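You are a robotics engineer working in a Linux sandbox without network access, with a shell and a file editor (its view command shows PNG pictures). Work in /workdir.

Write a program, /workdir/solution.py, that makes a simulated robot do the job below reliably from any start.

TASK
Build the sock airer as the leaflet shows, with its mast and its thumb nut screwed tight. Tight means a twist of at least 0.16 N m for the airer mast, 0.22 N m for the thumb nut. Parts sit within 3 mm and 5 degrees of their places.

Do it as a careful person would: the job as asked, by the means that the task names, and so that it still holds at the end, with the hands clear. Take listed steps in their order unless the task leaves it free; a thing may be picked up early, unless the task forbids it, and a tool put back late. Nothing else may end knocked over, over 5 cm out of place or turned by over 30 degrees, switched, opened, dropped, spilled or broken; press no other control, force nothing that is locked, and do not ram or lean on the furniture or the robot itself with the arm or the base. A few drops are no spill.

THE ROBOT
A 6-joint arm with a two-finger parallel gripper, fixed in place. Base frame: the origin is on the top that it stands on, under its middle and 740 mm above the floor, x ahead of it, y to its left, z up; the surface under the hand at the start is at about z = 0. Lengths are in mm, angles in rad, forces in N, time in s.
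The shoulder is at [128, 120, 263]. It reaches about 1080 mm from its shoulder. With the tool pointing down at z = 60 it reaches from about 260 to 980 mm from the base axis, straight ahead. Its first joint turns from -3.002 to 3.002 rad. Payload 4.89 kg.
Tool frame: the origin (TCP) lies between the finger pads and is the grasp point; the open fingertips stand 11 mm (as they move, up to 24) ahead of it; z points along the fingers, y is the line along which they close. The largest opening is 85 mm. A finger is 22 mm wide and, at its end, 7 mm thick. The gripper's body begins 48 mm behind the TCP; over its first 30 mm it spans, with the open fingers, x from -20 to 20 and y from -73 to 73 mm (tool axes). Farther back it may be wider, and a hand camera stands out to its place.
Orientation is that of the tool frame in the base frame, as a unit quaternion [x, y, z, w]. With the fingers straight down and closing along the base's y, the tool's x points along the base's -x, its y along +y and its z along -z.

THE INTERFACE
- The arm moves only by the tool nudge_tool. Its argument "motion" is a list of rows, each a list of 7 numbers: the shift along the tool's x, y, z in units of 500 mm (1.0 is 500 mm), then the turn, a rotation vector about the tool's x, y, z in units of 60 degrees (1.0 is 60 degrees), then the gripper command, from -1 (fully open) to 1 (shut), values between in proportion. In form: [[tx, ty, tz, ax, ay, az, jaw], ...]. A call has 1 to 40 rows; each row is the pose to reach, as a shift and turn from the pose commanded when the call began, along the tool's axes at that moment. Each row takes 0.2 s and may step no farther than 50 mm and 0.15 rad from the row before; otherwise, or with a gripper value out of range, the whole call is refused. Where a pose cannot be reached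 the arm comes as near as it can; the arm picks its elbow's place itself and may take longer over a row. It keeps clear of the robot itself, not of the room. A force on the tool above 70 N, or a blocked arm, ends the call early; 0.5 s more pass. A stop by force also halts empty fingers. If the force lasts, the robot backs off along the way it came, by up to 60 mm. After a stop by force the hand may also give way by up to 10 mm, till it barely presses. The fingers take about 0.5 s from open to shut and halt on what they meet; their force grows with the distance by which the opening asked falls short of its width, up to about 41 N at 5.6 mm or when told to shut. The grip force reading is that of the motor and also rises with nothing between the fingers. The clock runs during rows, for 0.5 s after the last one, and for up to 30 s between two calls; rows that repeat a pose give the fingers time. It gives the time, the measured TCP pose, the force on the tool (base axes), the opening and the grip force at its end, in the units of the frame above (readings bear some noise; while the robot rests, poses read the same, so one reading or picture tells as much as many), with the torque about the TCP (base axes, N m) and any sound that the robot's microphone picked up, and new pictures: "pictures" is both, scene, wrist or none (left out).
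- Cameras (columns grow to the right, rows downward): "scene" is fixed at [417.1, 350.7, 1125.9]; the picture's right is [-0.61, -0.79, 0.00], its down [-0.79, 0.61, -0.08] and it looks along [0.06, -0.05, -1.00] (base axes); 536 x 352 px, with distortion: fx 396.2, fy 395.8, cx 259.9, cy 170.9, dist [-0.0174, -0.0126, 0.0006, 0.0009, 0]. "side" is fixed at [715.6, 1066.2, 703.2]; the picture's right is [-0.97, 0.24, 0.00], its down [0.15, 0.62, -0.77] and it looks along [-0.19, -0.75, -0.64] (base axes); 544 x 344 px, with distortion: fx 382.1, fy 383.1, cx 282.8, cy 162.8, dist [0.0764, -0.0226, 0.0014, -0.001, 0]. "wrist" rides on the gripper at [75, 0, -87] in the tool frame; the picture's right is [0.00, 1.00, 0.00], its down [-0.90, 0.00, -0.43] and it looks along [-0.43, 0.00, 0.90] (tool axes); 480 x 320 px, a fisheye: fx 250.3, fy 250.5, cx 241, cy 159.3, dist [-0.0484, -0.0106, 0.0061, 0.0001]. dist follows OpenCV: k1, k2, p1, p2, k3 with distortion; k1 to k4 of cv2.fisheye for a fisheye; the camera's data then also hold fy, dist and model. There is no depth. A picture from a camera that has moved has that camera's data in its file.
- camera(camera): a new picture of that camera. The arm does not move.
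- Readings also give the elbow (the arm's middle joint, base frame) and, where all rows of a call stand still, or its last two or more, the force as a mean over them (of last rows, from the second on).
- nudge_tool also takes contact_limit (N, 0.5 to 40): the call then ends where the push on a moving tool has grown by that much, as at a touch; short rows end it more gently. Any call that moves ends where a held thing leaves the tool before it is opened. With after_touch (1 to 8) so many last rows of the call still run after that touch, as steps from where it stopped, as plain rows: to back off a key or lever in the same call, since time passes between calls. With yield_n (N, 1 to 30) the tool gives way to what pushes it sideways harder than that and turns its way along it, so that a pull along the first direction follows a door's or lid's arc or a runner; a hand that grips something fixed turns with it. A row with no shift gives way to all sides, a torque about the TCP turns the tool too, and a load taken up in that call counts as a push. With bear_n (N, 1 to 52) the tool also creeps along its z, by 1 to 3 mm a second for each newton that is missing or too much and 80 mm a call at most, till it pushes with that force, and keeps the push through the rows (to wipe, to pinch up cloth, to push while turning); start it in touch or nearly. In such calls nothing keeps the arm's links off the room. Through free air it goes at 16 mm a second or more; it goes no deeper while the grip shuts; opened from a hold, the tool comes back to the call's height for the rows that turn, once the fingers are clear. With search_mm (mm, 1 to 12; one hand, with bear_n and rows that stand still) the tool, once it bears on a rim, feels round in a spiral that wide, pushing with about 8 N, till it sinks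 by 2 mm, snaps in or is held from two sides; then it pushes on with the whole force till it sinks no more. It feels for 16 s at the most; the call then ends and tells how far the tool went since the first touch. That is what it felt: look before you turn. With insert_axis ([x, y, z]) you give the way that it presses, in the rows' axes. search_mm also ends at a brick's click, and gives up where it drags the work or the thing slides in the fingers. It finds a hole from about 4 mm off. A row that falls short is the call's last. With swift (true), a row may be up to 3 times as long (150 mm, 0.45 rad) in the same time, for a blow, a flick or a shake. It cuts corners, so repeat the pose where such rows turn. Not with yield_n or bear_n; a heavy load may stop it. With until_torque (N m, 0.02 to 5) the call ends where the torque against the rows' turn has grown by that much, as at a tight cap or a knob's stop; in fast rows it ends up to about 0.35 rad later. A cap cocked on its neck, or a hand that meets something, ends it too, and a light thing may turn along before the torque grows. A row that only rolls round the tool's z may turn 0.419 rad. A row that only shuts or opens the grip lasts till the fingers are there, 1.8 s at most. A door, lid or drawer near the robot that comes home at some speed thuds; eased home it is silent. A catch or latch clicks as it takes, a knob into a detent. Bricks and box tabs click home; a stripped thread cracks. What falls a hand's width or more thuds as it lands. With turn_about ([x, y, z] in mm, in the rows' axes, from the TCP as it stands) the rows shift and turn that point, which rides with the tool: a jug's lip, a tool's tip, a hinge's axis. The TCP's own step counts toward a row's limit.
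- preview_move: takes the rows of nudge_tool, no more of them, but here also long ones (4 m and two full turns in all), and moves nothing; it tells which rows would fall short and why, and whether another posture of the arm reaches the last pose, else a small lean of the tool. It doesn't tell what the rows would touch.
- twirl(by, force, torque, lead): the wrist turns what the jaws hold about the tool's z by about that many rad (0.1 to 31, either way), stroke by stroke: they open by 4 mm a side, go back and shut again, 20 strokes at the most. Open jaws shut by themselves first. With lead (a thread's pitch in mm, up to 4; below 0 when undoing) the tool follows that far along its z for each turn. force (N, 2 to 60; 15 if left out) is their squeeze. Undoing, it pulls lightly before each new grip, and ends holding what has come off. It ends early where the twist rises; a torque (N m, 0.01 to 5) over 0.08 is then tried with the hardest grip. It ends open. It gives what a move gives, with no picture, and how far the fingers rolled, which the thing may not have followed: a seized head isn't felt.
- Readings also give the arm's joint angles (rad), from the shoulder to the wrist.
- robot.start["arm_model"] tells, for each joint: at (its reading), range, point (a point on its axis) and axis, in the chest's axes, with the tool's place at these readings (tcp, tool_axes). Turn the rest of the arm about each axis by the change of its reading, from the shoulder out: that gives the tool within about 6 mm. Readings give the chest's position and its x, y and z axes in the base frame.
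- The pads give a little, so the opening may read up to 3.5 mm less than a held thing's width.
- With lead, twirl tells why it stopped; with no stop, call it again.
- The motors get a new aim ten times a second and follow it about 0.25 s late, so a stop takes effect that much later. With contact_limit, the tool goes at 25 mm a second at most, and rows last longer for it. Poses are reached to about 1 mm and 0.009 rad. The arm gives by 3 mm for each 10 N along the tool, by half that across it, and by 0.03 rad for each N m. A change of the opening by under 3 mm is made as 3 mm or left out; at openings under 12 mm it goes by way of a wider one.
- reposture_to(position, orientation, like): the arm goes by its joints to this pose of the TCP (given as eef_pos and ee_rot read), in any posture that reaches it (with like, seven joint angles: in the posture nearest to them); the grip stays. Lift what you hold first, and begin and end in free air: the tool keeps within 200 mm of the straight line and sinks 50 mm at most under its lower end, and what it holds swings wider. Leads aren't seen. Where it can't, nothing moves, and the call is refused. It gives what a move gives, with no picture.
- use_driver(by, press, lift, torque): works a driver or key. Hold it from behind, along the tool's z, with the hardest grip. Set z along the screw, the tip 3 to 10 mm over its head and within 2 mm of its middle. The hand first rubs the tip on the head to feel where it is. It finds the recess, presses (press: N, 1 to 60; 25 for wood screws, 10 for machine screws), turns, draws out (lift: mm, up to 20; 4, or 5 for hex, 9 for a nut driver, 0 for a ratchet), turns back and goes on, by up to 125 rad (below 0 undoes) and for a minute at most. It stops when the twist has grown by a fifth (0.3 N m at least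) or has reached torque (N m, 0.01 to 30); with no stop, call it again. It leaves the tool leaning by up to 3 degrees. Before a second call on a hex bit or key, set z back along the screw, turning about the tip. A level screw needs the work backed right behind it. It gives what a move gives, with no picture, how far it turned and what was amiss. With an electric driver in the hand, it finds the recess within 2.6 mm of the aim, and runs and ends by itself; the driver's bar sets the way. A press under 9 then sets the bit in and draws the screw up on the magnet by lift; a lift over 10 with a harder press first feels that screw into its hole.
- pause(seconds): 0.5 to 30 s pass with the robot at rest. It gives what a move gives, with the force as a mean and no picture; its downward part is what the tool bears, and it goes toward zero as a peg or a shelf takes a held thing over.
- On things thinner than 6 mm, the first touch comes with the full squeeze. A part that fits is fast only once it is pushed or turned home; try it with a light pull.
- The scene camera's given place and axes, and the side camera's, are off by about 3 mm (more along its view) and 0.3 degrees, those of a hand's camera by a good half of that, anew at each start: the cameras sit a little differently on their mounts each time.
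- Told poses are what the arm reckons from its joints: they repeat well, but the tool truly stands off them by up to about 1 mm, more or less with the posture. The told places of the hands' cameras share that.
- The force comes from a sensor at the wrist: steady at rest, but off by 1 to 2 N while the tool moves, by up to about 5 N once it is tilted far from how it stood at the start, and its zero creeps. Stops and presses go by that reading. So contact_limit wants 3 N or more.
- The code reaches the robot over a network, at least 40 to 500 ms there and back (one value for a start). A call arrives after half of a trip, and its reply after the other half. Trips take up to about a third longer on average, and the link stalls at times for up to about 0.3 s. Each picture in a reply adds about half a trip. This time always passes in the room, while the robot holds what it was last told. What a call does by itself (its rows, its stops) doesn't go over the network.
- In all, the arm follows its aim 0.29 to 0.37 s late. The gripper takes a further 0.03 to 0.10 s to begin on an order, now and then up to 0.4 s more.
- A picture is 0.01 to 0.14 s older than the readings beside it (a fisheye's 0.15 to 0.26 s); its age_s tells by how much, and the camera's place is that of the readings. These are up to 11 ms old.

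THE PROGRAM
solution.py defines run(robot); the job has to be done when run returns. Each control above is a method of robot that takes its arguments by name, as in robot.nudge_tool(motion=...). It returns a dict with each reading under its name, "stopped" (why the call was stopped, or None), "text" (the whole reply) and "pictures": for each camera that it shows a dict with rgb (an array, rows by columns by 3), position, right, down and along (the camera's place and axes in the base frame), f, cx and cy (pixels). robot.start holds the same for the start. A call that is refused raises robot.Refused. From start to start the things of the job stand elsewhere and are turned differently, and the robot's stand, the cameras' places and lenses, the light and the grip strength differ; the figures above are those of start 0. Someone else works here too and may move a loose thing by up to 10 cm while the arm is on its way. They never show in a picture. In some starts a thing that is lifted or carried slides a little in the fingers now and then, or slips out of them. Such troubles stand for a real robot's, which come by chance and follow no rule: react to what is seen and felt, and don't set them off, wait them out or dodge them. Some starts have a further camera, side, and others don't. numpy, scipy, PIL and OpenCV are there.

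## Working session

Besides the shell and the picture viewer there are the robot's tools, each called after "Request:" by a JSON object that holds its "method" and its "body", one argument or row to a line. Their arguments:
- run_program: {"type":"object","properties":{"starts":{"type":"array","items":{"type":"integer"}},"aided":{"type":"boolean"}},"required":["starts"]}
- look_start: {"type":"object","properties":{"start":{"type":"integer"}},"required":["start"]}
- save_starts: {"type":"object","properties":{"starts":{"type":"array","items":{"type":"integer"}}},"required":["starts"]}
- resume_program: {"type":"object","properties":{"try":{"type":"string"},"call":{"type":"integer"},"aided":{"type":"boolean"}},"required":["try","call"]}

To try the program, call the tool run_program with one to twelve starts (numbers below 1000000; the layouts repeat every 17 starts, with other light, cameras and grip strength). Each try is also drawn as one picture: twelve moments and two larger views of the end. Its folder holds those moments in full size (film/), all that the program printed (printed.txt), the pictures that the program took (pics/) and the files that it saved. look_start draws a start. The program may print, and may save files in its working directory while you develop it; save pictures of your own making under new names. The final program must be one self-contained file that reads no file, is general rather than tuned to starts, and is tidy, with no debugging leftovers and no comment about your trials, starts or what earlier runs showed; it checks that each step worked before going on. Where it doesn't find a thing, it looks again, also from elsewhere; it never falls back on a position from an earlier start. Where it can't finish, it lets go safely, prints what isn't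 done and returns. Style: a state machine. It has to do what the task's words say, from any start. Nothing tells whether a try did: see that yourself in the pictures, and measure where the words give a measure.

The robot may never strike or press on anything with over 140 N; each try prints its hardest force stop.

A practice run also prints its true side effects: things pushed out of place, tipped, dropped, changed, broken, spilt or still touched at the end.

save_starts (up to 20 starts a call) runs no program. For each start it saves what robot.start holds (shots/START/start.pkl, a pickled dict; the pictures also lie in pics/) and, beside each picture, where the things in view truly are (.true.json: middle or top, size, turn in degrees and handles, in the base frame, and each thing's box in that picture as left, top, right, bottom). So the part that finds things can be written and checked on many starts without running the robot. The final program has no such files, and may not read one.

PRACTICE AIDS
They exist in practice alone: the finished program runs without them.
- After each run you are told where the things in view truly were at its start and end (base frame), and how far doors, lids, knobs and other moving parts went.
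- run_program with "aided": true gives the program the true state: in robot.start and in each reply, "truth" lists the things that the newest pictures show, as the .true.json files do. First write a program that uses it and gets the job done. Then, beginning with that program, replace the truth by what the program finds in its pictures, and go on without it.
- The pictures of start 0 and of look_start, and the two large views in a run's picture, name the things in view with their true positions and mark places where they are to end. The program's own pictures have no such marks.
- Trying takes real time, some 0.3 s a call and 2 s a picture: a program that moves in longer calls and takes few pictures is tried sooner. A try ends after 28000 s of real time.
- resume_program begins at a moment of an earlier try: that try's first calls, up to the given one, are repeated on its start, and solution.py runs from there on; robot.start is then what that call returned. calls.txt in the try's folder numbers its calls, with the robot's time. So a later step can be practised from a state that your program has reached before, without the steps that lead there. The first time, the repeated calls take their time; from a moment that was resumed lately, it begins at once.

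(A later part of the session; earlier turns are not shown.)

```bash
cd /workdir; cat src/debug.py; cat e5.py; grep -n "DROP nut" runs/041_start0/log.txt | head -1; awk '/DROP nut/{f=1} f' runs/041_start0/log.txt | cut -c1-220 | head -120
```

```text
# ================= debug wrapper (dev only)
import pickle, time, traceback
np.set_printoptions(suppress=True, linewidth=200, precision=2)
LOG = []
def _true(truth, part):
    c = [t for t in truth or [] if t['name'].endswith(part.kind.name)]
    if not c or part.pose is None: return None
    lo, hi = part.kind.shape.edges[:, 0].min(0), part.kind.shape.edges[:, 0].max(0)
    mid = part.pose({'mast': (0, 0, 97), 'arm': (53, 0, 11), 'nut': (0, 0, 12.5), 'foot': (0, 0, 25)}.get(part.kind.name, (lo + hi) / 2))
    t = min(c, key=lambda t: np.linalg.norm(mid - t['centre']))
    return '%s tilt %s' % ((mid - t['centre']).round(1), t['tilt'])
class Spy:
    def __init__(s, robot): s.r, s.start, s.Refused, s.n, s.truth, s.last = robot, robot.start, robot.Refused, 0, robot.start.get('truth'), None
    def __getattr__(s, name):
        def call(**kw):
            o = getattr(s.r, name)(**kw); s.n += 1; s.last = o
            if name == 'camera': s.truth = o.get('truth')
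            s.trace.append((s.n, name, {k: v for k, v in kw.items() if k != 'motion'}, {k: v for k, v in o.items() if k in ('time', 'eef_pos', 'contact_force', 'torque', 'gripper_width', 'stopped')}, ' / '.join(l for l in o['text'].split('\n') if not l.startswith(('time','eef_pos','ee_rot','contact_force','torque','gripper_','joint','elbow','chest','stopped','picture')))[:400]))
            return o
        return call
    trace = []
def _view(e):
    pic = dict(e['pic']); pic['rgb'] = cv2.imdecode(pic['rgb'], 1)
    v = View(pic, Pose(*e['cam']), e['tool'] and Pose(*e['tool'])); v.usable = cv2.imdecode(e['usable'], 0).astype(np.float32); return v
def _restore(job, folder, call):
    L, _ = pickle.load(open('/workdir/runs/%s/log.pkl' % folder, 'rb')); room = job.room
    def put(e):
        for p, (n, fitted, pose) in zip(room.parts, e['parts']): p.fitted, p.pose = fitted, pose and Pose(*pose)
    put([e for e in L if e['state'] == 'CALIBRATE'][0]); sv = [_view(e) for e in L if e['state'] == 'SURVEY']; e = [e for e in L if e['tool']][-1]
    for v in sv: v.camera = v.tool @ Pose(*e['tool']).inv() @ Pose(*e['cam']) if v.tool else v.camera
    room.furnish(find_racks(sv, room.kinematics.origin), sv)
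    e = [e for e in L if e['call'] <= call and e['tool']][-1]; put(e); job.hand.mount = Pose(*e['tool']).inv() @ Pose(*e['cam'])
    for a in room.of_kind(ARM):
        if a.fitted: room.build_in(a, a.pose)
    job.hand.opening = job.hand.width; job.survey = lambda: State.CHOOSE
def run(robot):
    resumed = 'arm_model' not in robot.start or robot.start.get('time', 0) > 5
    if resumed:
        folder, call, exp = open('/workdir/resume.txt').read().split()
        first = pickle.load(open('/workdir/shots/%d/start.pkl' % (int(folder.split('start')[1]) % 17), 'rb'))
        robot.start.update(robot.pause(seconds=0.5)); robot.start['arm_model'] = first['arm_model']
        robot.start['pictures'] = {c: robot.camera(camera=c)['pictures'][c] for c in ('scene', 'wrist')}
    spy = Spy(robot); job = Job(spy)
    if resumed: _restore(job, folder, int(call))
    g = globals(); now = ['']; t0 = time.time()
    out = open('log.txt', 'w')
    def say(*a): print(*a, file=out, flush=True)
    fs = g['fit_shape']
    def fit_shape_(view, shape, pose, slack, stages=WIDE, about=None):
        f = fs(view, shape, pose, slack, stages, about)
        if LOG: LOG[-1]['fits'].append((getattr(shape, 'tag', 'crown'), pose.p, pose.R, f.pose.p, f.pose.R, f.share, f.count))
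        say('      fit', getattr(shape, 'tag', 'crown'), '%.2f %d' % (f.share, f.count), 'moved', f.pose.p - pose.p, np.degrees(rotvec(f.pose.R @ pose.R.T)).round(1), 'at', f.pose.p.round(1))
        return f
    ffa = g['fit_fallen_arm']
    def ffa_(views, last):
        t = time.time(); f = ffa(views, last); R = f.pose.R
        LOG[-1]['fallen'] = (len(views), last.p, last.R, f.pose.p, f.pose.R)
        say('      fallen %.2f %d' % (f.share, f.count), 'mid', f.pose(BAR_MIDDLE).round(), 'x', R[:, 0], 'z', R[:, 2], 'tilt %.0f' % np.degrees(np.arccos(R[2, 2])), 'truth', _true(spy.truth, Part(ARM, f.pose)), '%.0f s' % (time.time() - t)); return f
    g['fit_fallen_arm'] = ffa_
    for k in (FOOT, DISH, MAST, ARM, DISC, NUT): k.shape.tag = k.name
    LEAFLET.tag = 'leaflet'; BOARD_FACE.tag = 'board'; BAR.tag = 'arm'; TANG_END.tag = 'tang'; g['fit_shape'] = fit_shape_
    for name in ('wrist_view', 'scene_view'):
        def viewer(f=getattr(job.hand, name), name=name):
            v = f(); pic = dict(v.lens); pic['rgb'] = cv2.imencode('.png', pic['rgb'])[1]
            LOG.append(dict(pic=pic, cam=(v.camera.p, v.camera.R), tool=v.tool and (v.tool.p, v.tool.R), width=job.hand.width, state=now[0], part=job.part.kind.name, truth=spy.truth, fits=[], call=spy.n, usable=cv2.imencode('.png', v.usable.astype(np.uint8))[1],
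                            parts=[(p.kind.name, p.fitted, p.pose and (p.pose.p, p.pose.R)) for p in job.room.parts], grip=job.grip and (job.grip.pose.p, job.grip.pose.R)))
            say('    view', len(LOG) - 1, name, 'call', spy.n, 'tcp', job.hand.pose.p); return v
        setattr(job.hand, name, viewer)
    for st in State:
        if st is State.DONE: continue
        def state(f=getattr(job, st.name.lower()), st=st):
            now[0] = st.name; say(st.name, job.part.kind.name, 'call', spy.n, 't %.0f' % (time.time() - t0)); n0 = len(spy.trace)
            try: return f()
            except Exception as e:
                say('  TROUBLE', repr(e))
                if not isinstance(e, Trouble): say(traceback.format_exc())
                raise
            finally:
                for n, name, kw, o, tail in spy.trace[n0:]:
                    if name != 'camera' and (o.get('stopped') or 'sound' in tail or 'leant' in tail or 'hear' in tail or 'search_mm' in kw or name == 'twirl'): say('    #%d' % n, name, o['eef_pos'], 'F', o['contact_force'], 'w', o['gripper_width'], '|', (str(o.get('stopped') or '')[:75] + (' // ' + tail.replace('\n', ' / ')[:150] if name == 'twirl' or 'sound' in tail or 'hear' in tail or 'search_mm' in kw else '')), 'SEARCH' * ('search_mm' in kw))
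                if st is State.SURVEY:
                    for p in job.room.parts: say('   ', p.kind.name, p.pose and p.pose.p.round())
                    say('    fixtures', len(job.room.fixtures), [job.room.frame.inv()(s.pose.p).round() for s in job.room.fixtures[6:7] + job.room.backdrop[-1:]] if job.room.frame else '')
                if st is State.CALIBRATE: d = job.hand.told_mount.inv() @ job.hand.mount; say('    mount', d.p, rotvec(d.R) * 1000)
                if st is State.GRASP and job.grip: say('    grip', job.grip.pose.p, job.grip.pose.R[:, 2], 'open', job.grip.opening, 'cost %.1f' % job.grip.cost, 'w', job.hand.width, 'aside', job.aside, 'rough', job.grip.rough)
                if st in (State.AIM,) and job.grip: say('    grip', job.grip.pose.p, job.grip.pose.R[:, 2], 'seat', job.seat and job.seat.p)
                if st in (State.INSERT,): say('    over seat %.1f' % job.height_over_seat(), 'miss', (((job.hand.pose @ job.grip.pose.inv()).p - job.seat.p) @ job.seat.R)[:2])
                if spy.truth and st in (State.CHECK, State.SCREW): say('    vs truth', _true(spy.truth, job.part), 'foot', _true(spy.truth, job.room.foot))
        setattr(job, st.name.lower(), state)
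    try:
        if resumed and exp != '-': exec(open('/workdir/' + exp).read(), dict(g, job=job, say=say, spy=spy, _true=_true))
        elif not resumed and open('/workdir/inject.txt').read().strip(): exec(open('/workdir/' + open('/workdir/inject.txt').read().strip()).read(), dict(g, job=job, say=say, spy=spy, _true=_true))
        else: job.run()
    finally:
        pickle.dump((LOG, spy.trace), open('log.pkl', 'wb')); print('calls', spy.n, 'views', len(LOG), 'real %.0f s' % (time.time() - t0))
# practice only: let parts go during the carry, then see how the recovery does
import os, builtins
hand,room=job.hand,job.room
rng=np.random.default_rng(int.from_bytes(os.urandom(4),'little'))
P=eval(open('/workdir/drop.txt').read())
aim0,choose0,nudge0=job.aim,job.choose,hand.nudge
seen=set(); open_=[]
def where(part):
    t=[]
    for cam in ('scene','wrist'):
        spy.camera(camera=cam); t+=[x for x in spy.truth or [] if x['name'].endswith(part.kind.name)]
    known=[o.pose((53,0,11)) for o in room.others(part) if o.kind is part.kind]
    t=[x for x in t if all(np.linalg.norm(k-x['centre'])>14 for k in known)]
    if not t: return 'unseen'
    x=t[0]; c=np.array(x['centre']); return 'r %.0f z %.0f tilt %d frame %s'%(math.hypot(*(c-room.foot.pose.p)[:2]),c[2],x['tilt'],room.frame.inv()(c)[:2].round())
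def aim():
    part=job.part
    if part in seen or rng.random()>=P.get(part.kind.name,0): seen.add(part); return aim0()
    seen.add(part); R=rng.uniform(*P['R'])
    def nudge(poses,**o):
        d=[math.hypot(*(p.p-room.foot.pose.p)[:2]) for p in poses]
        if min(d)>R and len(poses)==CALL_ROWS: return nudge0(poses,**o)
        k=next((i for i,x in enumerate(d) if x<=R and i>2),len(d)-1); k=max(k-1,0)
        op=min(85,hand.width+25); steps=[hand.pose.inv()@p for p in poses[:k+2]]
        rows=[[*s.p/500,*rotvec(s.R)/(math.pi/3),1.0 if i<k else 1-2*op/85] for i,s in enumerate(steps)]; rows+=[rows[-1]]
        hand.least_width=0; hand.opening=op; hand.read(spy.nudge_tool(motion=np.array(rows).tolist())); spy.pause(seconds=2)
        msg='DROP %s at r %.0f z %.0f arms %d view %d -> %s'%(part.kind.name,d[k],poses[k].p[2],6-len(room.open_pockets()),len(LOG),where(part))
        say('  '+msg); open_.append((part,msg,spy.n)); raise Slipped('test')
    hand.nudge=nudge
    try: return aim0()
    finally: hand.nudge=nudge0
def choose():
    for item in list(open_):
        if item[0].fitted: say('  OUTCOME ok',item[0].troubles,item[1]); open_.remove(item)
    if all(p.fitted for p in room.parts if P.get(p.kind.name)): return State.DONE
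    return choose0()
def give_up():
    part=job.part; job.missing=None; job.vain_searches=0; job.vain_places=[]
    item=[i for i in open_ if i[0] is part]; say('  OUTCOME FAIL',part.troubles,item[0][1] if item else part.kind.name,'| call',item and item[0][2],'| now',where(part))
    if item: open_.remove(item[0])
    if hand.holding or part.kind not in (ARM,DISC): return State.DONE
    room.parts.remove(part); job.rise(); return State.CHOOSE
job.aim,job.choose,job.give_up=aim,choose,give_up
run.__globals__['print']=lambda *a,**k: builtins.print(*a,**k) if (k or a[0]=='calls') else None
job.run()
680:  DROP nut at r 172 z 320 arms 6 view 175 -> r 312 z 13 tilt 180 frame [367.  -4.]
  DROP nut at r 172 z 320 arms 6 view 175 -> r 312 z 13 tilt 180 frame [367.  -4.]
  TROUBLE Slipped('test')
    #674 nudge_tool [498.7, 30.1, 319.2] F [-0.1, 0.8, 0.5] w 58.7 |  // heard: thud 
    grip [ 9.34 -5.39 28.69] [-0.56  0.32 -0.77] seat [573.81 161.09 209.5 ]
RECOVER nut call 677 t 1304
SEEK nut call 679 t 1305
    view 175 scene_view call 680 tcp [498.8  30.  320.3]
    view 176 wrist_view call 682 tcp [412.9 246.9 320.3]
    view 177 wrist_view call 685 tcp [411.5 246.7 320.5]
    view 178 wrist_view call 687 tcp [650.6 411.2 320.3]
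    view 179 wrist_view call 690 tcp [649.8 412.9 319.9]
    view 180 scene_view call 691 tcp [649.8 412.9 319.9]
    view 181 wrist_view call 693 tcp [438.1 -87.6 149.6]
      fit nut 1.00 71 moved [ 7.33 13.44  6.  ] [0.7 2.6 0. ] at [368.6 -74.    6. ]
      fit nut 1.00 71 moved [-0.7   0.15  0.03] [0. 0. 0.] at [367.9 -73.9   0. ]
      fit nut 1.00 71 moved [ 0.85 -0.22  0.01] [0. 0. 0.] at [368.8 -74.1  25. ]
      fit nut 1.00 71 moved [1.16 4.28 6.04] [0.7 2.6 0. ] at [368.6 -74.    6. ]
      fit nut 1.00 71 moved [-0.7   0.15  0.04] [0. 0. 0.] at [367.9 -73.9   0. ]
      fit nut 1.00 71 moved [ 0.85 -0.22  0.01] [0. 0. 0.] at [368.7 -74.1  25. ]
      fit nut 0.55 39 moved [3.14 2.98 0.04] [ 0.   0.  -0.3] at [379.5 -80.5  17.1]
      fit nut 0.38 27 moved [ 0.81  3.92 -0.01] [ 0.   0.  -0.9] at [373.4 -83.3  17. ]
      fit nut 0.35 24 moved [0.46 2.23 0.09] [ 0.   0.  -2.3] at [367.9 -86.4  17.1]
      fit nut 0.39 28 moved [ 0.19  5.66 -0.05] [ 0.   0.  -4.6] at [362.5 -81.6  17. ]
      fit nut 0.39 28 moved [2.39 5.63 0.06] [0.  0.  0.3] at [360.9 -77.8  17.1]
      fit nut 0.45 32 moved [2.74 5.24 0.01] [ 0.   0.  -3.8] at [359.9 -73.1  17. ]
      fit nut 0.28 20 moved [-8.36  4.69  0.76] [-2.8 -1.4  0. ] at [454.8 -45.7   8.8]
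      fit nut 0.30 21 moved [-2.13 -1.25 -0.  ] [0. 0. 0.] at [452.7 -47.    8. ]
      fit nut 0.28 20 moved [-1.39 -0.9  -0.  ] [0. 0. 0.] at [451.3 -47.9  33. ]
      fit nut 0.21 15 moved [ 5.96 -6.11  0.04] [ 0.   0.  15.1] at [460.2 -61.7  25.1]
      fit nut 0.23 16 moved [ 8.13 -6.61 -0.02] [-0.  -0.  11.2] at [466.2 -66.   25. ]
      fit nut 0.20 14 moved [ 0.45 -0.86  0.05] [ 0.   0.  -2.9] at [453.3 -51.3  25.1]
      fit nut 0.30 21 moved [ 6.77 -1.75 -0.12] [ 0.   0.  21.8] at [470.  -62.5  24.9]
      fit nut 0.40 28 moved [2.35 2.64 0.08] [ 0.   0.  14.6] at [470.7 -56.7  25.1]
      fit nut 0.41 29 moved [  1.74 -13.21   0.03] [  0.   -0.  -14.8] at [473.8 -68.8  25. ]
LOOK nut call 693 t 1330
    view 182 wrist_view call 695 tcp [ 350.4 -141.6   85.5]
      fit nut 0.82 58 moved [-0.18 -0.23  5.62] [ 3.3 -1.6  0. ] at [368.6 -74.3   5.6]
      fit nut 0.77 55 moved [0.47 1.64 0.06] [0. 0. 0.] at [369.  -72.7   0.1]
      fit nut 0.79 56 moved [-0.55 -1.6   0.01] [0. 0. 0.] at [368.5 -74.3  25. ]
GRASP nut call 695 t 1335
    view 183 wrist_view call 698 tcp [364.  -90.6  32.3]
      fit nut 0.79 56 moved [-1.81  2.    3.08] [4.6 3.9 0. ] at [366.7 -72.3   3.1]
      fit nut 0.80 57 moved [ 1.28 -1.88  0.01] [0. 0. 0.] at [368.  -74.1  25. ]
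    grip [-3.66 13.66 -3.84] [ 0.18 -0.68  0.71] open 50 cost 3.0 w 33.7 aside True rough False
SET_ASIDE nut call 701 t 1345
    #704 nudge_tool [493.2, 545.7, 31.2] F [-2.2, -1.0, -0.2] w 33.7 | stopped in row 15: the force on the tool changed by as much as was asked; t 
CHOOSE nut call 706 t 1364
LOOK nut call 706 t 1364
    view 184 wrist_view call 708 tcp [504.6 536.4 112.1]
      fit nut 1.00 71 moved [-3.78 -4.44 -0.12] [0.  0.  0.2] at [492.5 538.4  16.9]
GRASP nut call 708 t 1367
    view 185 wrist_view call 711 tcp [500.6 532.6  35.1]
      fit nut 0.94 67 moved [ 0.24 -0.14 -0.02] [-0.   0.   0.2] at [492.7 538.3  16.9]
    grip [-3.88 14.49 10.3 ] [ 0.26 -0.97 -0.  ] open 50 cost 3.0 w 33.7 aside True rough False
SET_ASIDE nut call 714 t 1376
    #716 nudge_tool [503.8, 536.3, 32.3] F [0.0, 0.4, 0.3] w 33.7 | stopped in row 15: the force on the tool changed by as much as was asked; t 
CHOOSE nut call 718 t 1384
LOOK nut call 718 t 1384
    view 186 wrist_view call 720 tcp [503.6 536.6 112. ]
      fit nut 0.94 67 moved [-1.44  0.93 -0.13] [ 0.  -0.  -0.3] at [494.8 543.8  16.9]
GRASP nut call 720 t 1386
    view 187 wrist_view call 723 tcp [503.5 538.   36.2]
      fit nut 0.93 66 moved [ 0.06 -0.6   0.12] [0.  0.  1.2] at [494.9 543.2  17. ]
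    grip [-3.88 14.49 10.3 ] [ 0.26 -0.97 -0.  ] open 50 cost 3.0 w 34.1 aside True rough False
SET_ASIDE nut call 726 t 1395
    #728 nudge_tool [505.0, 536.1, 31.9] F [0.0, 0.2, 0.2] w 34.1 | stopped in row 15: the force on the tool changed by as much as was asked; t 
CHOOSE nut call 730 t 1403
LOOK nut call 730 t 1403
    view 188 wrist_view call 732 tcp [503.8 536.3 111.6]
      fit nut 0.99 70 moved [ 0.5   0.01 -0.22] [ 0.  -0.  -0.6] at [496.8 542.9  16.8]
GRASP nut call 732 t 1405
    view 189 wrist_view call 735 tcp [504.5 536.3  36.1]
      fit nut 0.96 68 moved [ 0.4  -0.45  0.12] [ 0.  -0.   0.2] at [497.2 542.5  16.9]
    grip [-3.88 14.49 10.3 ] [ 0.26 -0.97 -0.  ] open 50 cost 3.0 w 33.7 aside True rough False
SET_ASIDE nut call 738 t 1414
    #740 nudge_tool [504.2, 537.1, 31.8] F [0.5, 1.3, 0.5] w 33.7 | stopped in row 15: the force on the tool changed by as much as was asked; t 
CHOOSE nut call 742 t 1422
LOOK nut call 742 t 1422
    view 190 wrist_view call 744 tcp [504.  536.4 111.7]
      fit nut 0.99 70 moved [-0.59  1.26 -0.09] [-0.   0.  -0.9] at [495.7 544.1  16.9]
GRASP nut call 744 t 1424
    view 191 wrist_view call 747 tcp [503.3 537.3  35.9]
      fit nut 0.90 64 moved [-0.   -0.36  0.03] [ 0.  -0.   0.6] at [495.7 543.8  17. ]
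    grip [-3.88 14.49 10.3 ] [ 0.26 -0.97 -0.  ] open 50 cost 3.0 w 33.7 aside True rough False
SET_ASIDE nut call 750 t 1432
    #752 nudge_tool [504.9, 536.9, 32.0] F [0.0, 0.7, 0.3] w 33.7 | stopped in row 15: the force on the tool changed by as much as was asked; t 
CHOOSE nut call 754 t 1440
LOOK nut call 754 t 1440
    view 192 wrist_view call 756 tcp [505.4 536.1 111.9]
      fit nut 0.94 67 moved [ 0.52  0.76 -0.13] [ 0.  -0.  -0.4] at [496.8 543.7  16.9]
GRASP nut call 756 t 1442
    view 193 wrist_view call 759 tcp [504.8 536.8  35.7]
      fit nut 0.93 66 moved [ 0.06 -0.3   0.12] [-0.  0.  1.] at [496.8 543.3  17. ]
    grip [-3.88 14.49 10.3 ] [ 0.26 -0.97 -0.  ] open 50 cost 3.0 w 34.1 aside True rough False
SET_ASIDE nut call 762 t 1450
    #764 nudge_tool [504.1, 536.4, 32.6] F [0.8, 0.0, -0.2] w 34.1 | stopped in row 15: the force on the tool changed by as much as was asked; t 
CHOOSE nut call 766 t 1458
LOOK nut call 766 t 1458
    view 194 wrist_view call 768 tcp [504.1 536.5 111.6]
      fit nut 1.00 71 moved [-0.    0.61 -0.09] [ 0. -0. -0.] at [496.3 543.5  16.9]
GRASP nut call 768 t 1461
    view 195 wrist_view call 771 tcp [504.1 537.5  35.3]
      fit nut 0.94 67 moved [ 0.31 -0.19  0.07] [ 0.  -0.  -0.4] at [496.6 543.3  17. ]
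    grip [-3.88 14.49 10.3 ] [ 0.26 -0.97 -0.  ] open 50 cost 3.0 w 33.7 aside True rough False
SET_ASIDE nut call 774 t 1469
    #776 nudge_tool [504.9, 536.6, 32.5] F [0.5, 0.4, -0.1] w 33.7 | stopped in row 15: the force on the tool changed by as much as was asked; t 
CHOOSE nut call 778 t 1477
LOOK nut call 778 t 1477
    view 196 wrist_view call 780 tcp [503.8 535.7 111.5]
      fit nut 1.00 71 moved [ 0.    0.51 -0.1 ] [ 0.  -0.   0.8] at [496.3 543.4  16.9]
GRASP nut call 780 t 1479
    view 197 wrist_view call 783 tcp [504.3 537.1  35.5]
      fit nut 0.90 64 moved [ 0.24 -0.1   0.01] [-0.  -0.   0.1] at [496.5 543.3  16.9]
    grip [-3.88 14.49 10.3 ] [ 0.26 -0.97 -0.  ] open 50 cost 3.0 w 34.1 aside True rough False
SET_ASIDE nut call 786 t 1488
    #788 nudge_tool [504.8, 536.3, 32.3] F [0.5, 0.4, -0.1] w 34.1 | stopped in row 15: the force on the tool changed by as much as was asked; t 
CHOOSE nut call 790 t 1495
LOOK nut call 790 t 1495
    view 198 wrist_view call 792 tcp [504.6 536.4 111.2]
      fit nut 1.00 71 moved [ 0.3   0.27 -0.13] [ 0.  -0.  -0.1] at [496.6 543.2  16.9]
```

```bash
cd /workdir; cat lg.py; cat t59.py; cat t58.py; cat src/hand.py
```

```text
from dev import *
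S=loadsrc('kin','vision','parts','plan','hand','job'); globals().update(S)
np.set_printoptions(suppress=True,linewidth=200,precision=2)
KINDS={k.name:k for k in (FOOT,DISH,MAST,CROWN,ARM,DISC,NUT)}
KINDS['tang']=Kind('tang',TANG_END,solids=ARM.solids)
def load(run):
    run=str(run); a,_,b=run.partition('_'); d=glob.glob(f'/workdir/runs/{int(a):03d}_start{b or "*"}')[0]; return pickle.load(open(d+'/log.pkl','rb'))
def view_of(e):
    pic=dict(e['pic']); pic['rgb']=cv2.imdecode(pic['rgb'],1)
    v=View(pic,Pose(*e['cam']),e['tool'] and Pose(*e['tool']))
    if e['tool']: v.hide_hand(e['width'])
    else: v.usable=cv2.imdecode(e['usable'],0).astype(np.float32)
    return v
def show(e,i=-1,scale=3,margin=25):
    v=view_of(e); f=e['fits'][i]; return overlay(S,v,KINDS[f[0]].shape,Pose(f[3],f[4]),scale=scale,margin=margin)
def whole(e): return cv2.imdecode(e['pic']['rgb'],1)[:,:,::-1].copy()
def main():
    L,_=load(sys.argv[1]); ims=[]
    for a in sys.argv[2:]:
        if ':' in a: n,i=a.split(':'); ims.append(show(L[int(n)],int(i)))
        else: ims.append(whole(L[int(a)]))
    mont(ims,'v/a.png',scale=1,cols=min(len(ims),4 if ':' in sys.argv[2] else 2))
def survey_views(L):
    e=[e for e in L if e['tool']][-1]; mount=Pose(*e['tool']).inv()@Pose(*e['cam']); views=[view_of(e) for e in L if e['state']=='SURVEY']
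    for v in views:
        if v.tool: v.camera=v.tool@mount
    return views
def room_at(run,i):
    L,_=load(run); st=pickle.load(open('/workdir/shots/%d/start.pkl'%(int(run.split('_')[1])%17),'rb')); room=Room(Kinematics(st))
    def put(e):
        for p,(n,fitted,pose) in zip(room.parts,e['parts']): p.fitted,p.pose=fitted,pose and Pose(*pose)
    sv=survey_views(L); room.furnish(find_racks(sv,room.kinematics.origin),sv); put(L[i])
    for a in room.of_kind(ARM):
        if a.fitted: room.build_in(a,a.pose)
    return L,room
def worst(room,part,tool,op):
    sp=room.space(op,part); q=room.kinematics.solve(tool)
    if q is None: return 'unreachable'
    d=distances(sp.solids,tool(sp.balls[:,:3]))-sp.balls[:,3]; i=np.unravel_index((d/sp.comfort[:,None]).argmin(),d.shape)
    return 'cost %.1f q %s hand gap %.1f ball %s solid at %s high %s'%(sp.cost(tool),q.round(2),d[i],sp.balls[i[1]].round(),sp.solids[0][i[0]].round(),sp.solids[3][i[0]])
if __name__=='__main__': main()
from lg import *
import collections
def why(room,part,top=6):
    rows=[]; cnt=collections.Counter(); sp={}
    for g in grasps(part.kind):
        tool=part.pose@g.pose
        if tool.R[2,2]>-0.4: continue
        s=sp.setdefault(g.opening,None) or room.space(g.opening,part); sp[g.opening]=s
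        if room.kinematics.solve(tool) is None: cnt['unreach']+=1; continue
        d=distances(s.solids,tool(s.balls[:,:3]))-s.balls[:,3]; c=s.cost(tool)
        if c<BLOCKED: rows.append((c,s.line_cost(tool,backed(tool,HOVER)),s.way_up(backed(tool,HOVER),280)[0],g))
        else:
            i=d.min(1).argmin()
            if d.min()>0.3:
                q=room.kinematics.solve(tool); J=np.array(room.kinematics.chain(q)[1][1:]); i=distances(s.solids,J).min(1).argmin(); cnt['link '+str(s.solids[3][i])]+=1
            else: cnt['hand '+str(s.solids[3][i])]+=1
    print(len(rows),cnt.most_common())
    for c,l,u,g in sorted(rows,key=lambda r:r[0]+r[1]+r[2]+r[3].cost)[:top]: print('%.1f %.1f %.1f %.1f'%(c,l,u,g.cost),g.pose.p.round(),(part.pose@g.pose).R[:,2],g.opening,worst(room,part,part.pose@g.pose,g.opening))
if __name__=='__main__':
    run,i=sys.argv[1],int(sys.argv[2]); L,room=room_at(run,i)
    part=[a for a in room.parts if a.kind.name==sys.argv[3] and not a.fitted and (a.kind is not ARM or a.pose.R[2,2]<.99)][0]
    print(room.frame.inv()(part.middle),room.frame.inv()(room.foot.pose.p),room.frame.inv()(room.backdrop[-1].pose.p),room.frame.inv()(room.kinematics.origin),room.frame.R.T@part.pose.R[:,0])
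    why(room,part)
from lg import *
import time
run,i=sys.argv[1],int(sys.argv[2]); L,room=room_at(run,i)
part=[a for a in room.of_kind(ARM) if not a.fitted and a.pose.R[2,2]<.99][0]
print(len(grasps(ARM)),part.middle,part.pose.R[:,2])
for step in range(4):
    t=time.time(); seats=room.resting_places(part); c,g=room.best_grasp(part,seats,Pose(R=pointing_down(0)),rough=True)
    if g is None: print('none',time.time()-t); break
    tool=part.pose@g.pose; seat=room.best_seat(part,g,seats)[1]
    print('%.1f %.1f'%(c,g.cost),g.pose.p,g.pose.R[:,2],'tool z',tool.R[:,2],'-> seat',seat.p.round(),seat.R[:,2],'%.1f s'%(time.time()-t))
    sp=room.space(g.width,part,g.pose.inv()); start=backed(tool.shifted(LIFT*UP),HOVER-LIFT); r=sp.route(start,(seat@g.pose).shifted(HOVER*UP))
    print('   route',r and ['%.1f'%sp.line_cost(start,r[0]),r[0].p-start.p])
    part.pose=seat
    if seat.R[2,2]>.9: break


# ---------------------------------------------------------------- the robot

ROW_SHIFT, ROW_TURN, CALL_ROWS, CALL_TURN = 45.0, 0.13, 40, 2.5


class Trouble(Exception):
    """A step did not go as it should."""


class OutOfReach(Trouble):
    """The arm would not go where it was sent."""


class Slipped(Trouble):
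    """The load has left the fingers."""


class Hand:
    """The arm with its fingers, and the cameras."""

    def __init__(self, robot):
        self.robot, self.kinematics = robot, Kinematics(robot.start)
        self.opening, self.least_width = FULL_OPENING, 0.0
        self.read(robot.start)
        self.told_mount = self.mount = self.pose.inv() @ told_camera(robot.start["pictures"]["wrist"])
        self.random = np.random.default_rng(0)

    @property
    def holding(self):
        return self.least_width > 0

    def read(self, reply):
        self.pose = Pose(reply["eef_pos"], Rotation.from_quat(reply["ee_rot"]).as_matrix())
        self.joints = np.array(reply["joint angles"])[ARM_JOINTS]
        self.width, self.stopped = reply["gripper_width"], reply["stopped"] or ""
        if self.width < self.least_width:
            self.least_width = 0.0
            raise Slipped("it slipped out of the fingers")
        return reply

    def nudge(self, poses, **options):
        jaw = 1 - 2 * self.opening / FULL_OPENING
        steps = [self.pose.inv() @ pose for pose in poses]
        rows = [[*step.p / 500, *rotvec(step.R) / (math.pi / 3), jaw] for step in steps]
        self.read(self.robot.nudge_tool(motion=np.array(rows).tolist(), **options))

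    def run_through(self, path, shift, **options):
        """Goes through poses in rows of a given length. Tells whether it was stopped on the way."""
        poses = [self.pose]
        for goal in path:
            last = poses[-1]
            distance, angle = last.gap(goal)
            count = max(1, math.ceil(distance / shift), math.ceil(angle / ROW_TURN))
            poses += [last.toward(goal, (i + 1) / count) for i in range(count)]
        poses = poses[1:] + [poses[-1]]
        while poses:
            batch = list(itertools.takewhile(lambda pose: self.pose.gap(pose)[1] < CALL_TURN, poses[:CALL_ROWS]))
            for rows in (batch, [batch[-1]] * 2):
                self.nudge(rows, **options)
                if self.stopped:
                    return True
                distance, angle = self.pose.gap(batch[-1])
                if distance < 3 and angle < 0.018:
                    break
            else:
                raise OutOfReach("the arm fell short")
            poses = poses[len(batch):]
        return False

    def move(self, *path):
        if self.run_through(path, ROW_SHIFT):
            raise Trouble(self.stopped)

    def touch(self, goal, force=5.0):
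        """Creeps toward a pose. Tells whether it met something."""
        return self.run_through([goal], 6, contact_limit=force)

    def settle(self, goal, point, tolerance):
        """Brings a point that rides with the tool over its goal; small tilts free joints that stick."""
        for attempt in range(10):
            miss = self.pose(point) - goal(point)
            if math.hypot(*miss[:2]) < tolerance and abs(miss[2]) < 1 and self.pose.gap(goal)[1] < 0.015:
                return
            tilt = self.random.uniform(-0.005, 0.005, 3) * (attempt > 0)
            self.move(goal @ Pose(point, turn(tilt)) @ Pose(-point))

    def search(self, down, force, width):
        """Feels round for the hole, then pushes home. Tells whether it found the hole."""
        self.nudge([self.pose] * 3, bear_n=force, search_mm=width, insert_axis=(self.pose.R.T @ down).tolist())
        return "held from two sides" in self.stopped

    def shut_on(self, least, most):
        """Grips with full force. Tells whether the fingers hold something of a width between those given."""
        self.opening = 0.0
        self.nudge([self.pose] * 2)
        if least < self.width < most:
            self.least_width = min(least, self.width - 3)
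        return self.holding

    def open_to(self, opening):
        self.opening, self.least_width = opening, 0.0
        self.nudge([self.pose] * 2)

    def twirl(self, angle, torque):
        """Screws on what stands between the fingers. Gives how far they rolled, and whether it became tight."""
        reply = self.read(self.robot.twirl(by=angle, force=15, torque=torque, lead=math.copysign(PITCH, angle)))
        self.opening = self.width
        return float(reply["fingers rolled"]), "rose to the torque" in self.stopped

    def wrist_view(self):
        picture = self.robot.camera(camera="wrist")["pictures"]["wrist"]
        tool = Pose(self.pose.p, told_camera(picture).R @ self.told_mount.R.T)
        view = View(picture, tool @ self.mount, tool)
        view.hide_hand(self.width)
        return view

    def scene_view(self):
        view = View(self.robot.camera(camera="scene")["pictures"]["scene"])
        cube = np.array(list(itertools.product((-1, 1), repeat=3)))
        joints = [self.kinematics.origin * (1, 1, 0), *self.kinematics.chain(self.joints)[1], self.pose.p]
        for first, second in zip(joints, joints[1:]):
            view.hide(np.vstack([first + LINK_RADIUS * cube, second + LINK_RADIUS * cube]))
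        view.hide(self.pose(hand_balls(FULL_OPENING)[:, :3]), 8)
        return view
```

```bash
cd /workdir; cat src/kin.py; cat src/vision.py
```

```text
"""Builds the sock airer: dish, mast, crown, six arms, locking disc and thumb nut, in the leaflet's order.

Every part is found in pictures, taken with a grasp planned round its neighbours, measured again
in the fingers, and felt onto its seat. Lengths are in mm, angles in rad, in the robot's base frame.
"""
import contextlib
import copy
import itertools
import math
from dataclasses import dataclass, replace
from enum import Enum
from functools import cached_property, lru_cache

import cv2
import numpy as np
from scipy import ndimage
from scipy.optimize import least_squares
from scipy.spatial.transform import Rotation

EX, EY, UP = np.eye(3)
YAWS = np.radians(np.arange(0, 360, 15))
ARM_JOINTS = [0, 1, 3, 4, 5, 6]


# ---------------------------------------------------------------- geometry

def unit(v):
    v = np.asarray(v, float)
    return v / np.linalg.norm(v)


def turn(rotvec):
    return Rotation.from_rotvec(rotvec).as_matrix()


def rotvec(matrix):
    return Rotation.from_matrix(matrix).as_rotvec()


def heading(angle):
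    return np.array([math.cos(angle), math.sin(angle), 0.0])


def bearing(v):
    return math.atan2(v[1], v[0])


def wrap(angle, period=2 * math.pi):
    return (angle + period / 2) % period - period / 2


def axes(z, x_hint):
    """Rotation whose z is given and whose x lies as near to x_hint as it can."""
    z = unit(z)
    x = unit(x_hint - z * (x_hint @ z))
    return np.column_stack([x, np.cross(z, x), z])


def shortest_turn(start, end):
    """The rotation vector that takes one unit vector to another."""
    axis = np.cross(start, end)
    return axis * math.atan2(np.linalg.norm(axis), start @ end) / (np.linalg.norm(axis) + 1e-12)


def pointing_down(yaw, lean=0.0):
    """Tool axes with the camera's side toward yaw, and the hand leant toward that side by lean."""
    return axes(-UP, heading(yaw)) @ turn(-lean * EY)


class Pose:
    """A rigid transform: place p and axes R."""

    def __init__(self, p=(0.0, 0.0, 0.0), R=np.eye(3)):
        self.p, self.R = np.array(p, float), np.array(R, float)

    def __matmul__(self, other):
        return Pose(self.p + self.R @ other.p, self.R @ other.R)

    def __call__(self, points):
        return np.asarray(points, float) @ self.R.T + self.p

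    def inv(self):
        return Pose(-self.R.T @ self.p, self.R.T)

    def shifted(self, by):
        return Pose(self.p + by, self.R)

    def at_height(self, z):
        return Pose((self.p[0], self.p[1], z), self.R)

    def toward(self, other, t):
        return Pose(self.p + t * (other.p - self.p), self.R @ turn(t * rotvec(self.R.T @ other.R)))

    def gap(self, other):
        """Distance and angle to another pose."""
        return np.linalg.norm(other.p - self.p), np.linalg.norm(rotvec(self.R.T @ other.R))


class Kinematics:
    """Closed-form model of the arm, elbow up, in the posture family that it starts in."""

    def __init__(self, start):
        model = start["arm_model"]
        point = np.array(model["point"])[ARM_JOINTS]
        side = np.array(model["axis"][1])
        self.range = np.array(model["range"])[ARM_JOINTS]
        self.origin = np.array(start["chest position"]) + point[0]
        flat = point - np.outer(point @ side, side)
        self.upper, self.fore = np.linalg.norm(np.diff(flat[1:4], axis=0), axis=1)
        self.offset = (point[5] - point[0]) @ side
        self.wrist = math.sqrt(np.sum((flat[5] - flat[4]) ** 2) - ((point[5] - point[4]) @ model["axis"][6]) ** 2)
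        self.tool = (np.array(model["tcp"]) - point[4]) @ model["axis"][6]

    def chain(self, q):
        """The tool's pose, and the shoulder, elbow and three wrist points."""
        out, side = heading(q[0]), heading(q[0] + math.pi / 2)
        elbow = self.origin + self.upper * (math.sin(q[1]) * out + math.cos(q[1]) * UP)
        wrist1 = elbow + self.fore * (math.sin(q[1] + q[2]) * out + math.cos(q[1] + q[2]) * UP)
        pitch = q[1] + q[2] - q[3]
        link = math.cos(pitch) * out - math.sin(pitch) * UP
        wrist2 = wrist1 + self.offset * side
        wrist3 = wrist2 + self.wrist * link
        z = math.cos(q[4]) * side - math.sin(q[4]) * (math.sin(pitch) * out + math.cos(pitch) * UP)
        x = -link * math.cos(q[5]) - np.cross(z, link) * math.sin(q[5])
        pose = Pose(wrist3 + self.tool * z, np.column_stack([x, np.cross(z, x), z]))
        return pose, (self.origin, elbow, wrist1, wrist2, wrist3)

    def swivel(self, point):
        """The first joint's angle with the wrist over a point: the one yaw that the camera's side cannot face."""
        x, y, _ = point - self.origin
        return math.atan2(y, x) - math.asin(self.offset / max(math.hypot(x, y), self.offset))

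    def solve(self, pose):
        """Joint angles for a pose, or None where it is out of reach or near a limit."""
        z = pose.R[:, 2]
        centre = pose.p - self.tool * z - self.origin
        if math.hypot(centre[0], centre[1]) < self.offset + 40:
            return None
        q0 = self.swivel(centre + self.origin)
        out, side = heading(q0), heading(q0 + math.pi / 2)
        q4 = math.acos(np.clip(z @ side, -1, 1))
        pitch = math.atan2(-z @ out, -z[2])
        link = math.cos(pitch) * out - math.sin(pitch) * UP
        wrist1 = centre - self.wrist * link
        a, b = wrist1 @ out, wrist1[2]
        bend = (a * a + b * b - self.upper ** 2 - self.fore ** 2) / (2 * self.upper * self.fore)
        if abs(bend) >= 1:
            return None
        q2 = math.acos(bend)
        q1 = math.atan2(a, b) - math.atan2(self.fore * math.sin(q2), self.upper + self.fore * bend)
        x = pose.R[:, 0]
        q = np.array([q0, q1, q2, q1 + q2 - pitch, q4, math.atan2(-np.cross(z, link) @ x, -link @ x)])
        inside = np.all(q > self.range[:, 0] + 0.06) and np.all(q < self.range[:, 1] - 0.06)
        return q if inside and q2 > 0.25 and math.sin(q4) > 0.3 else None


# ---------------------------------------------------------------- the hand's form

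FINGER_REACH = ([0, 18, 26, 34, 41, 50, 58, 70, 85], [24, 24, 23.7, 23, 22.3, 21, 19.4, 16.3, 10.7])
FINGER_HALF_WIDTH = 11
FULL_OPENING, NARROW_OPENING = 85, 20


def finger_reach(opening):
    """How far the fingertips stand ahead of the TCP."""
    return float(np.interp(opening, *FINGER_REACH))


def finger_blocks(opening):
    """The fingers as convex blocks, each a list of corners in the tool frame."""
    tip, half = finger_reach(opening), opening / 2
    knuckle = (half + 25.5, tip - 51)
    outlines = [
        (FINGER_HALF_WIDTH, [(half, tip), (half + 7.5, tip), (half + 7.5, tip - 38), (half, tip - 38)]),
        (13.5, [(half + 7, tip - 15), (half + 14, tip - 19), (half + 32, tip - 50), (half + 26, tip - 58),
                (half + 2, tip - 45)]),
        (13.5, [(knuckle[0] + 6, knuckle[1]), (knuckle[0] - 6, knuckle[1]), (56, -88), (68, -88), (63, -58)]),
        (19.5, [(half + 13, tip - 39), (half + 1, tip - 39), (6, -78), (22, -78), knuckle]),
    ]
    return [np.array([(x, side * y, z) for y, z in outline for x in (-depth, depth)])
            for side in (-1, 1) for depth, outline in outlines]


def thinned(points, cell):
    """One of the points for each cell of a grid, the earliest first."""
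    return points[np.sort(np.unique(np.round(points / cell), axis=0, return_index=True)[1])]


@lru_cache
def hand_balls(opening):
    """The hand with its camera as balls in the tool frame: rows of x, y, z and radius."""
    points = np.array([a + t * (b - a) for t in (0, 1, 0.5, 0.25, 0.75) for block in finger_blocks(opening)
                       for a, b in itertools.combinations(block, 2)])
    points = np.vstack([thinned(points[points[:, 2] > 0], 4), thinned(points[points[:, 2] <= 0], 12)])
    body = [(0, 0, z, 44) for z in range(-105, -230, -30)]
    camera = [(x, 0, z, 24) for x in (-36, 50, 78) for z in (-96, -116)]
    return np.vstack([np.column_stack([points, np.zeros(len(points))]), body, camera])


# ---------------------------------------------------------------- pictures

def ramp(value, low, high):
    return np.clip((value - low) / (high - low), 0, 1).astype(np.float32)


class View:
    """A picture, the pose of the camera that took it, and a mask of the pixels that show the room."""

    def __init__(self, picture, camera=None, tool=None):
        self.lens, self.tool = picture, tool
        self.camera = camera or told_camera(picture)
        self.rgb = np.asarray(picture["rgb"], np.float32)
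        self.usable = np.zeros(self.rgb.shape[:2], np.float32)
        self.usable[3:-3, 3:-3] = 1
        self.last_row = len(self.usable)
        if picture["model"] == "fisheye":
            rows, cols = np.indices(self.usable.shape)
            self.usable[np.hypot(cols - picture["cx"], rows - picture["cy"]) > 0.97 * picture["f"]] = 0

    def hide(self, points, margin=4):
        """Masks the pixels that a convex body covers."""
        hull = cv2.convexHull(self.project(points).clip(-5000, 5000).round().astype(np.int32))
        cv2.fillConvexPoly(self.usable, hull, 0)
        cv2.polylines(self.usable, [hull], True, 0, 2 * margin)

    def without(self, bodies):
        """The same view with some convex bodies masked."""
        view = copy.copy(self)
        view.usable, view.colours = self.usable.copy(), self.colours
        for points in bodies:
            view.hide(points, 2)
        return view

    def hide_hand(self, opening):
        self.last_row = int(self.project(self.tool((30, 0, -62)))[1]) - 4
        self.usable[self.last_row:] = 0
        for block in finger_blocks(opening):
            self.hide(self.tool(block))

    def project(self, points, camera=None):
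        camera, lens, k = camera or self.camera, self.lens, self.lens["dist"]
        x, y, z = np.moveaxis((points - camera.p) @ camera.R, -1, 0)
        if lens["model"] == "fisheye":
            r = np.hypot(x, y) + 1e-9
            t = np.arctan2(r, z)
            t2 = np.minimum(t * t, 2.0)
            scale = t * (1 + t2 * (k[0] + t2 * (k[1] + t2 * (k[2] + t2 * k[3])))) / r
            u, v = x * scale, y * scale
        else:
            x, y = x / np.maximum(z, 1), y / np.maximum(z, 1)
            r2 = np.minimum(x * x + y * y, 1.5)
            scale = 1 + r2 * (k[0] + r2 * (k[1] + r2 * k[4]))
            u = x * scale + 2 * k[2] * x * y + k[3] * (r2 + 2 * x * x)
            v = y * scale + k[2] * (r2 + 2 * y * y) + 2 * k[3] * x * y
        return np.stack([lens["cx"] + lens["f"] * u, lens["cy"] + lens["fy"] * v], -1)

    @staticmethod
    def sample(image, uv):
        """The image's values at pixel positions of any shape; zero outside it."""
        grid = np.clip(uv, -9, 9999).reshape(len(uv), -1, 2).astype(np.float32)
        values = cv2.remap(image, grid, None, cv2.INTER_LINEAR)
        return values.reshape(uv.shape[:-1] + image.shape[2:])

    def shows(self, points):
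        """The share of some points that are not hidden."""
        return self.sample(self.usable, self.project(points)).mean()

    def share(self, colour, points):
        """How much of a colour shows at a set of points (the last axis but one); hidden points count half."""
        uv = self.project(points)
        seen = self.sample(self.usable, uv)
        return (self.sample(self.colours[colour], uv) * seen).sum(-1) / (0.5 + 0.5 * seen).sum(-1)

    @cached_property
    def colours(self):
        """How well each pixel matches each named colour, from 0 to 1."""
        r, g, b = np.moveaxis(cv2.GaussianBlur(self.rgb, (0, 0), 0.7) + 6, -1, 0)
        teal, warm = (g - r) / (g + r), (g - b) / (g + b)
        blue = ramp(-warm, 0.06, 0.13) * ramp((b - r) / (b + r), 0.05, 0.18)
        table = ramp(teal, 0.045, 0.105) * (1 - blue)
        level = g / (np.median(g[table > 0.9]) if (table > 0.9).any() else 120.0)
        plain = (1 - table) * (1 - blue) * ramp(teal, -0.2, -0.12)
        neutral = plain * ramp(-warm, -0.12, -0.07)
        sooty = ramp(-level, -0.42, -0.3) * (1 - blue) * ramp(g - r, -40, -20)
        black = np.maximum(ramp(-level, -0.75, -0.5) * plain, sooty)
        wood = ramp(warm, 0.06, 0.11) * ramp(-warm, -0.4, -0.27) * ramp(-teal, -0.01, 0.02) * ramp(level, 0.5, 0.8)
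        return {
            "blue": blue,
            "bluish": ramp(-warm, 0, 0.25),
            "red": ramp(-teal, 0.12, 0.24),
            "yellow": ramp(warm, 0.27, 0.40) * ramp(teal, -0.2, -0.13),
            "white": neutral * ramp(level, 0.9, 1.15),
            "grey": np.maximum(neutral * ramp(-level, -1.45, -1.2), black),
            "metal": neutral,
            "black": black,
            "wood": wood,
            "table": table * (1 - black),
            "ground": np.maximum(table * (1 - black), wood),
        }


def told_camera(picture):
    return Pose(picture["position"], np.column_stack([picture[key] for key in ("right", "down", "along")]))


# ---------------------------------------------------------------- shapes and their fit to pictures

OUTLINE, CREASE, HOLE = range(3)


class Shape:
    """A thing's edges in its own frame. Each is a point, a tangent and the normals of its two faces."""

    def __init__(self, rounding=0.0):
        self.rounding = rounding
        self.edges, self.kinds, self.colours, self.drums = np.zeros((0, 4, 3)), [], [], []

    def prism(self, corners, low, high, colour, kind=OUTLINE, pitch=2.0, frame=Pose()):
        """Adds a prism over an anticlockwise outline; of a hole, only the upper rim."""
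        corners = np.array([(x, y, 0.0) for x, y in corners])
        sides = np.roll(corners, -1, 0) - corners
        normals = np.array([np.cross(unit(side), UP) for side in sides])
        rows = []
        for i, (corner, side, normal) in enumerate(zip(corners, sides, normals)):
            count = max(1, int(np.linalg.norm(side) / pitch))
            margin = 0.5 if count == 1 else 1.5 / np.linalg.norm(side)
            for t in np.linspace(margin, 1 - margin, count):
                point = corner + t * side
                rows.append((point + high * UP, unit(side), UP, -normal if kind == HOLE else normal, kind))
                if kind != HOLE:
                    rows.append((point + low * UP, unit(side), -UP, normal, OUTLINE))
            if kind != HOLE:
                rows += [(corner + z * UP, UP, normals[i - 1], normal, OUTLINE)
                         for z in np.arange(low + 1.5, high - 1, pitch)]
        edges = np.array([row[:4] for row in rows]) @ frame.R.T
        edges[:, 0] += frame.p
        self.edges = np.vstack([self.edges, edges])
        self.kinds += [row[4] for row in rows]
        self.colours += [colour] * len(rows)
        return self

    def cylinder(self, diameter, low, high, colour, kind=OUTLINE):
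        count = int(np.clip(diameter * 1.5, 24, 110))
        radius = diameter / 2 * (1 + 2.5 / count ** 2)
        if kind != HOLE:
            self.drums.append((diameter / 2, low, high))
        corners = [radius * heading(2 * math.pi * i / count)[:2] for i in range(count)]
        return self.prism(corners, low, high, colour, kind)

    def seen_from(self, eye, inner):
        """Points, tangents, outward directions and colours of the edges that show from the eye."""
        (point, tangent, first, second), kind = np.moveaxis(self.edges, 1, 0), np.array(self.kinds)
        sight = eye - point
        sight /= np.linalg.norm(sight, axis=1)[:, None]
        front, other = (sight * first).sum(1) > 0, (sight * second).sum(1) > 0
        outline = (front != other) & (kind != HOLE)
        if len(self.drums) > 1:
            index = np.flatnonzero(outline)
            steps = np.r_[-np.arange(1, 60, 1.5), np.arange(1, 60, 1.5)]
            line = point[index, None] + steps[:, None] * sight[index, None]
            radius, z = np.hypot(line[..., 0], line[..., 1]), line[..., 2]
            for drum, low, high in self.drums:
                outline[index[((radius < drum - 0.3) & (z > low + 0.2) & (z < high - 0.2)).any(1)]] = False
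        across = np.cross(tangent, sight)
        across *= (np.sign((across * (first + second)).sum(1)) / (np.linalg.norm(across, axis=1) + 1e-9))[:, None]
        square = outline & ((first * second).sum(1) < 0.5)
        point = point + self.rounding * square[:, None] * (across - first - second)
        keep = outline | (inner & front & ((kind == HOLE) | (other & (kind == CREASE))))
        outward = np.where(outline[:, None], first + second, second)
        return point[keep], tangent[keep], outward[keep], np.array(self.colours)[keep]


def match_edges(view, shape, pose, reach, fine):
    """Pairs a shape's edges with the picture's: by colour from afar, by contrast when fine.

    Gives the shape's points, the pixels found for them, the normals there, and how many were sought.
    """
    point, tangent, outward, colour = shape.seen_from(pose.inv()(view.camera.p), fine)
    uv = view.project(pose(point))
    along = view.project(pose(point + 0.3 * tangent)) - uv
    along /= np.linalg.norm(along, axis=1)[:, None] + 1e-9
    normal = np.column_stack([along[:, 1], -along[:, 0]])
    normal *= np.sign(((view.project(pose(point + 0.3 * outward)) - uv) * normal).sum(1) + 1e-12)[:, None]
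    shown = view.sample(view.usable, uv) > 0.99 if len(uv) else np.zeros(0, bool)
    point, uv, along, normal, colour = (a[shown] for a in (point, uv, along, normal, colour))
    if not len(point):
        return point, uv, normal, 0
    offsets = np.arange(-reach - 3, reach + 3.01, 0.5)
    line = uv[:, None] + offsets[:, None] * normal[:, None]
    match = np.zeros(line.shape[:2], np.float32)
    for name in set(colour):
        match[colour == name] = view.sample(view.colours[name], line[colour == name])
    inside, outside = match[:, :-8], match[:, 8:]
    if fine:
        profile = sum(view.sample(view.rgb, line + shift * along[:, None]) for shift in (-0.8, 0, 0.8)) / 3
        strength = np.linalg.norm(profile[:, 5:-3] - profile[:, 3:-5], axis=2)
        strength /= 8 + 0.2 * profile.mean((1, 2))[:, None]
        score = strength * (0.15 + inside) * (1.2 - 0.6 * outside)
    else:
        strength = score = (inside - outside + match[:, 2:-6] - match[:, 6:-2]) / 3
    offsets = offsets[4:-4]
    score = score * (view.sample(view.usable, line[:, 4:-4]) > 0.5) * np.exp(-0.35 * (offsets / reach) ** 2)
    peaks = (strength[:, 1:-1] >= strength[:, :-2]) & (strength[:, 1:-1] >= strength[:, 2:])
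    best = 1 + np.argmax(score[:, 1:-1] * peaks, 1)
    index = np.arange(len(best))
    before, peak, after = (strength[index, best + i] for i in (-1, 0, 1))
    offset = offsets[best] + np.clip(0.25 * (after - before) / (2 * peak - before - after + 1e-6), -0.5, 0.5)
    good = peaks[index, best - 1] & (score[index, best] > 0.17)
    return point[good], (uv + offset[:, None] * normal)[good], normal[good], len(point)


@dataclass
class Fit:
    """A fitted pose, with the share and the number of edge points that the pictures bear out."""
    pose: Pose
    share: float
    count: int

    def good(self, share=0.42):
        return self.share >= share and self.count >= 18


FINE = [(3, True), (2, True), (1.5, True), (1.5, True)]
NEAR = [(9, False), (5, False)] + FINE
WIDE = [(16, False)] + NEAR


def descend(views, shape, poses, unknowns, stages, doubt=0.5):
    """Moves a shape till its edges lie on those in some views. Gives the unknowns and the fit.

    poses(x) gives the shape's pose for each view, from unknowns x that are each about 1 at the most.
    The greater the doubt in the edges, the nearer x stays to zero. Blur may widen the whole outline
    by a fraction of a pixel, which is fitted too.
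    """
    def misses(x):
        return np.concatenate([((view.project(pose(point)) - uv) * normal).sum(1) + 0.3 * x[-1]
                               for view, pose, (point, uv, normal, _) in zip(views, poses(x[:-1]), pairs)])

    x = np.zeros(unknowns + 1)
    for reach, fine in stages:
        pairs = [match_edges(view, shape, pose, reach, fine) for view, pose in zip(views, poses(x[:-1]))]
        if min(len(pair[0]) for pair in pairs) < 8:
            return x[:-1], Fit(poses(x[:-1])[0], 0.0, 0)
        for _ in range(4):
            miss = misses(x)
            slope = np.array([(misses(x + 1e-3 * e) - miss) / 1e-3 for e in np.eye(len(x))])
            weighted = slope / (1 + (miss / (0.3 * reach)) ** 2) / (doubt * reach) ** 2
            x = x - np.linalg.solve(weighted @ slope.T + np.eye(len(x)), weighted @ miss + x)
    count = int((np.abs(misses(x)) < 0.9).sum())
    return x[:-1], Fit(poses(x[:-1])[0], count / sum(pair[3] for pair in pairs), count)


def fit_jointly(views, shape, pose, slack, stages, about):
    """Measures a shape near a pose, in one view or several.

    slack is how far it may be off, in mm along and rad round the axes of the frame `about`;
    a zero holds that freedom fixed.
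    """
    steps, local = np.diag(slack)[np.flatnonzero(slack)], about.inv() @ pose

    def moved(x):
        step = x @ steps
        return [about @ Pose(step[:3], turn(step[3:])) @ local] * len(views)

    return descend(views, shape, moved, len(steps), stages)[1]


def fit_shape(view, shape, pose, slack, stages=WIDE, about=None):
    """Measures a shape in one view, with its slack in the base's axes unless told otherwise."""
    fit = fit_jointly([view], shape, pose, slack, stages, about or Pose(pose.p))
    if fit.share < 0.85 and stages is not FINE:
        fine = fit_jointly([view], shape, pose, slack, FINE, about or Pose(pose.p))
        return fine if fine.count > 1.1 * fit.count else fit
    return fit


def best_fit(fits):
    return max(fits, key=lambda fit: fit.share * fit.count)


def fit_mount(views, shape, pose):
    """The correction of the hand camera's pose that makes several views of one level thing agree, and its fit."""
    def correction(x):
        return Pose(x[:3] * (2.5, 2.5, 3), turn(0.004 * x[3:6]))

    def placed(x):
        return pose.shifted(10 * (x[6] * EX + x[7] * EY))

    def seen(x):
        return [view.camera @ (view.camera @ correction(x)).inv() @ placed(x) for view in views]

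    x, fit = descend(views, shape, seen, 8, WIDE + FINE, 1.5)
    return correction(x), replace(fit, pose=placed(x))
```

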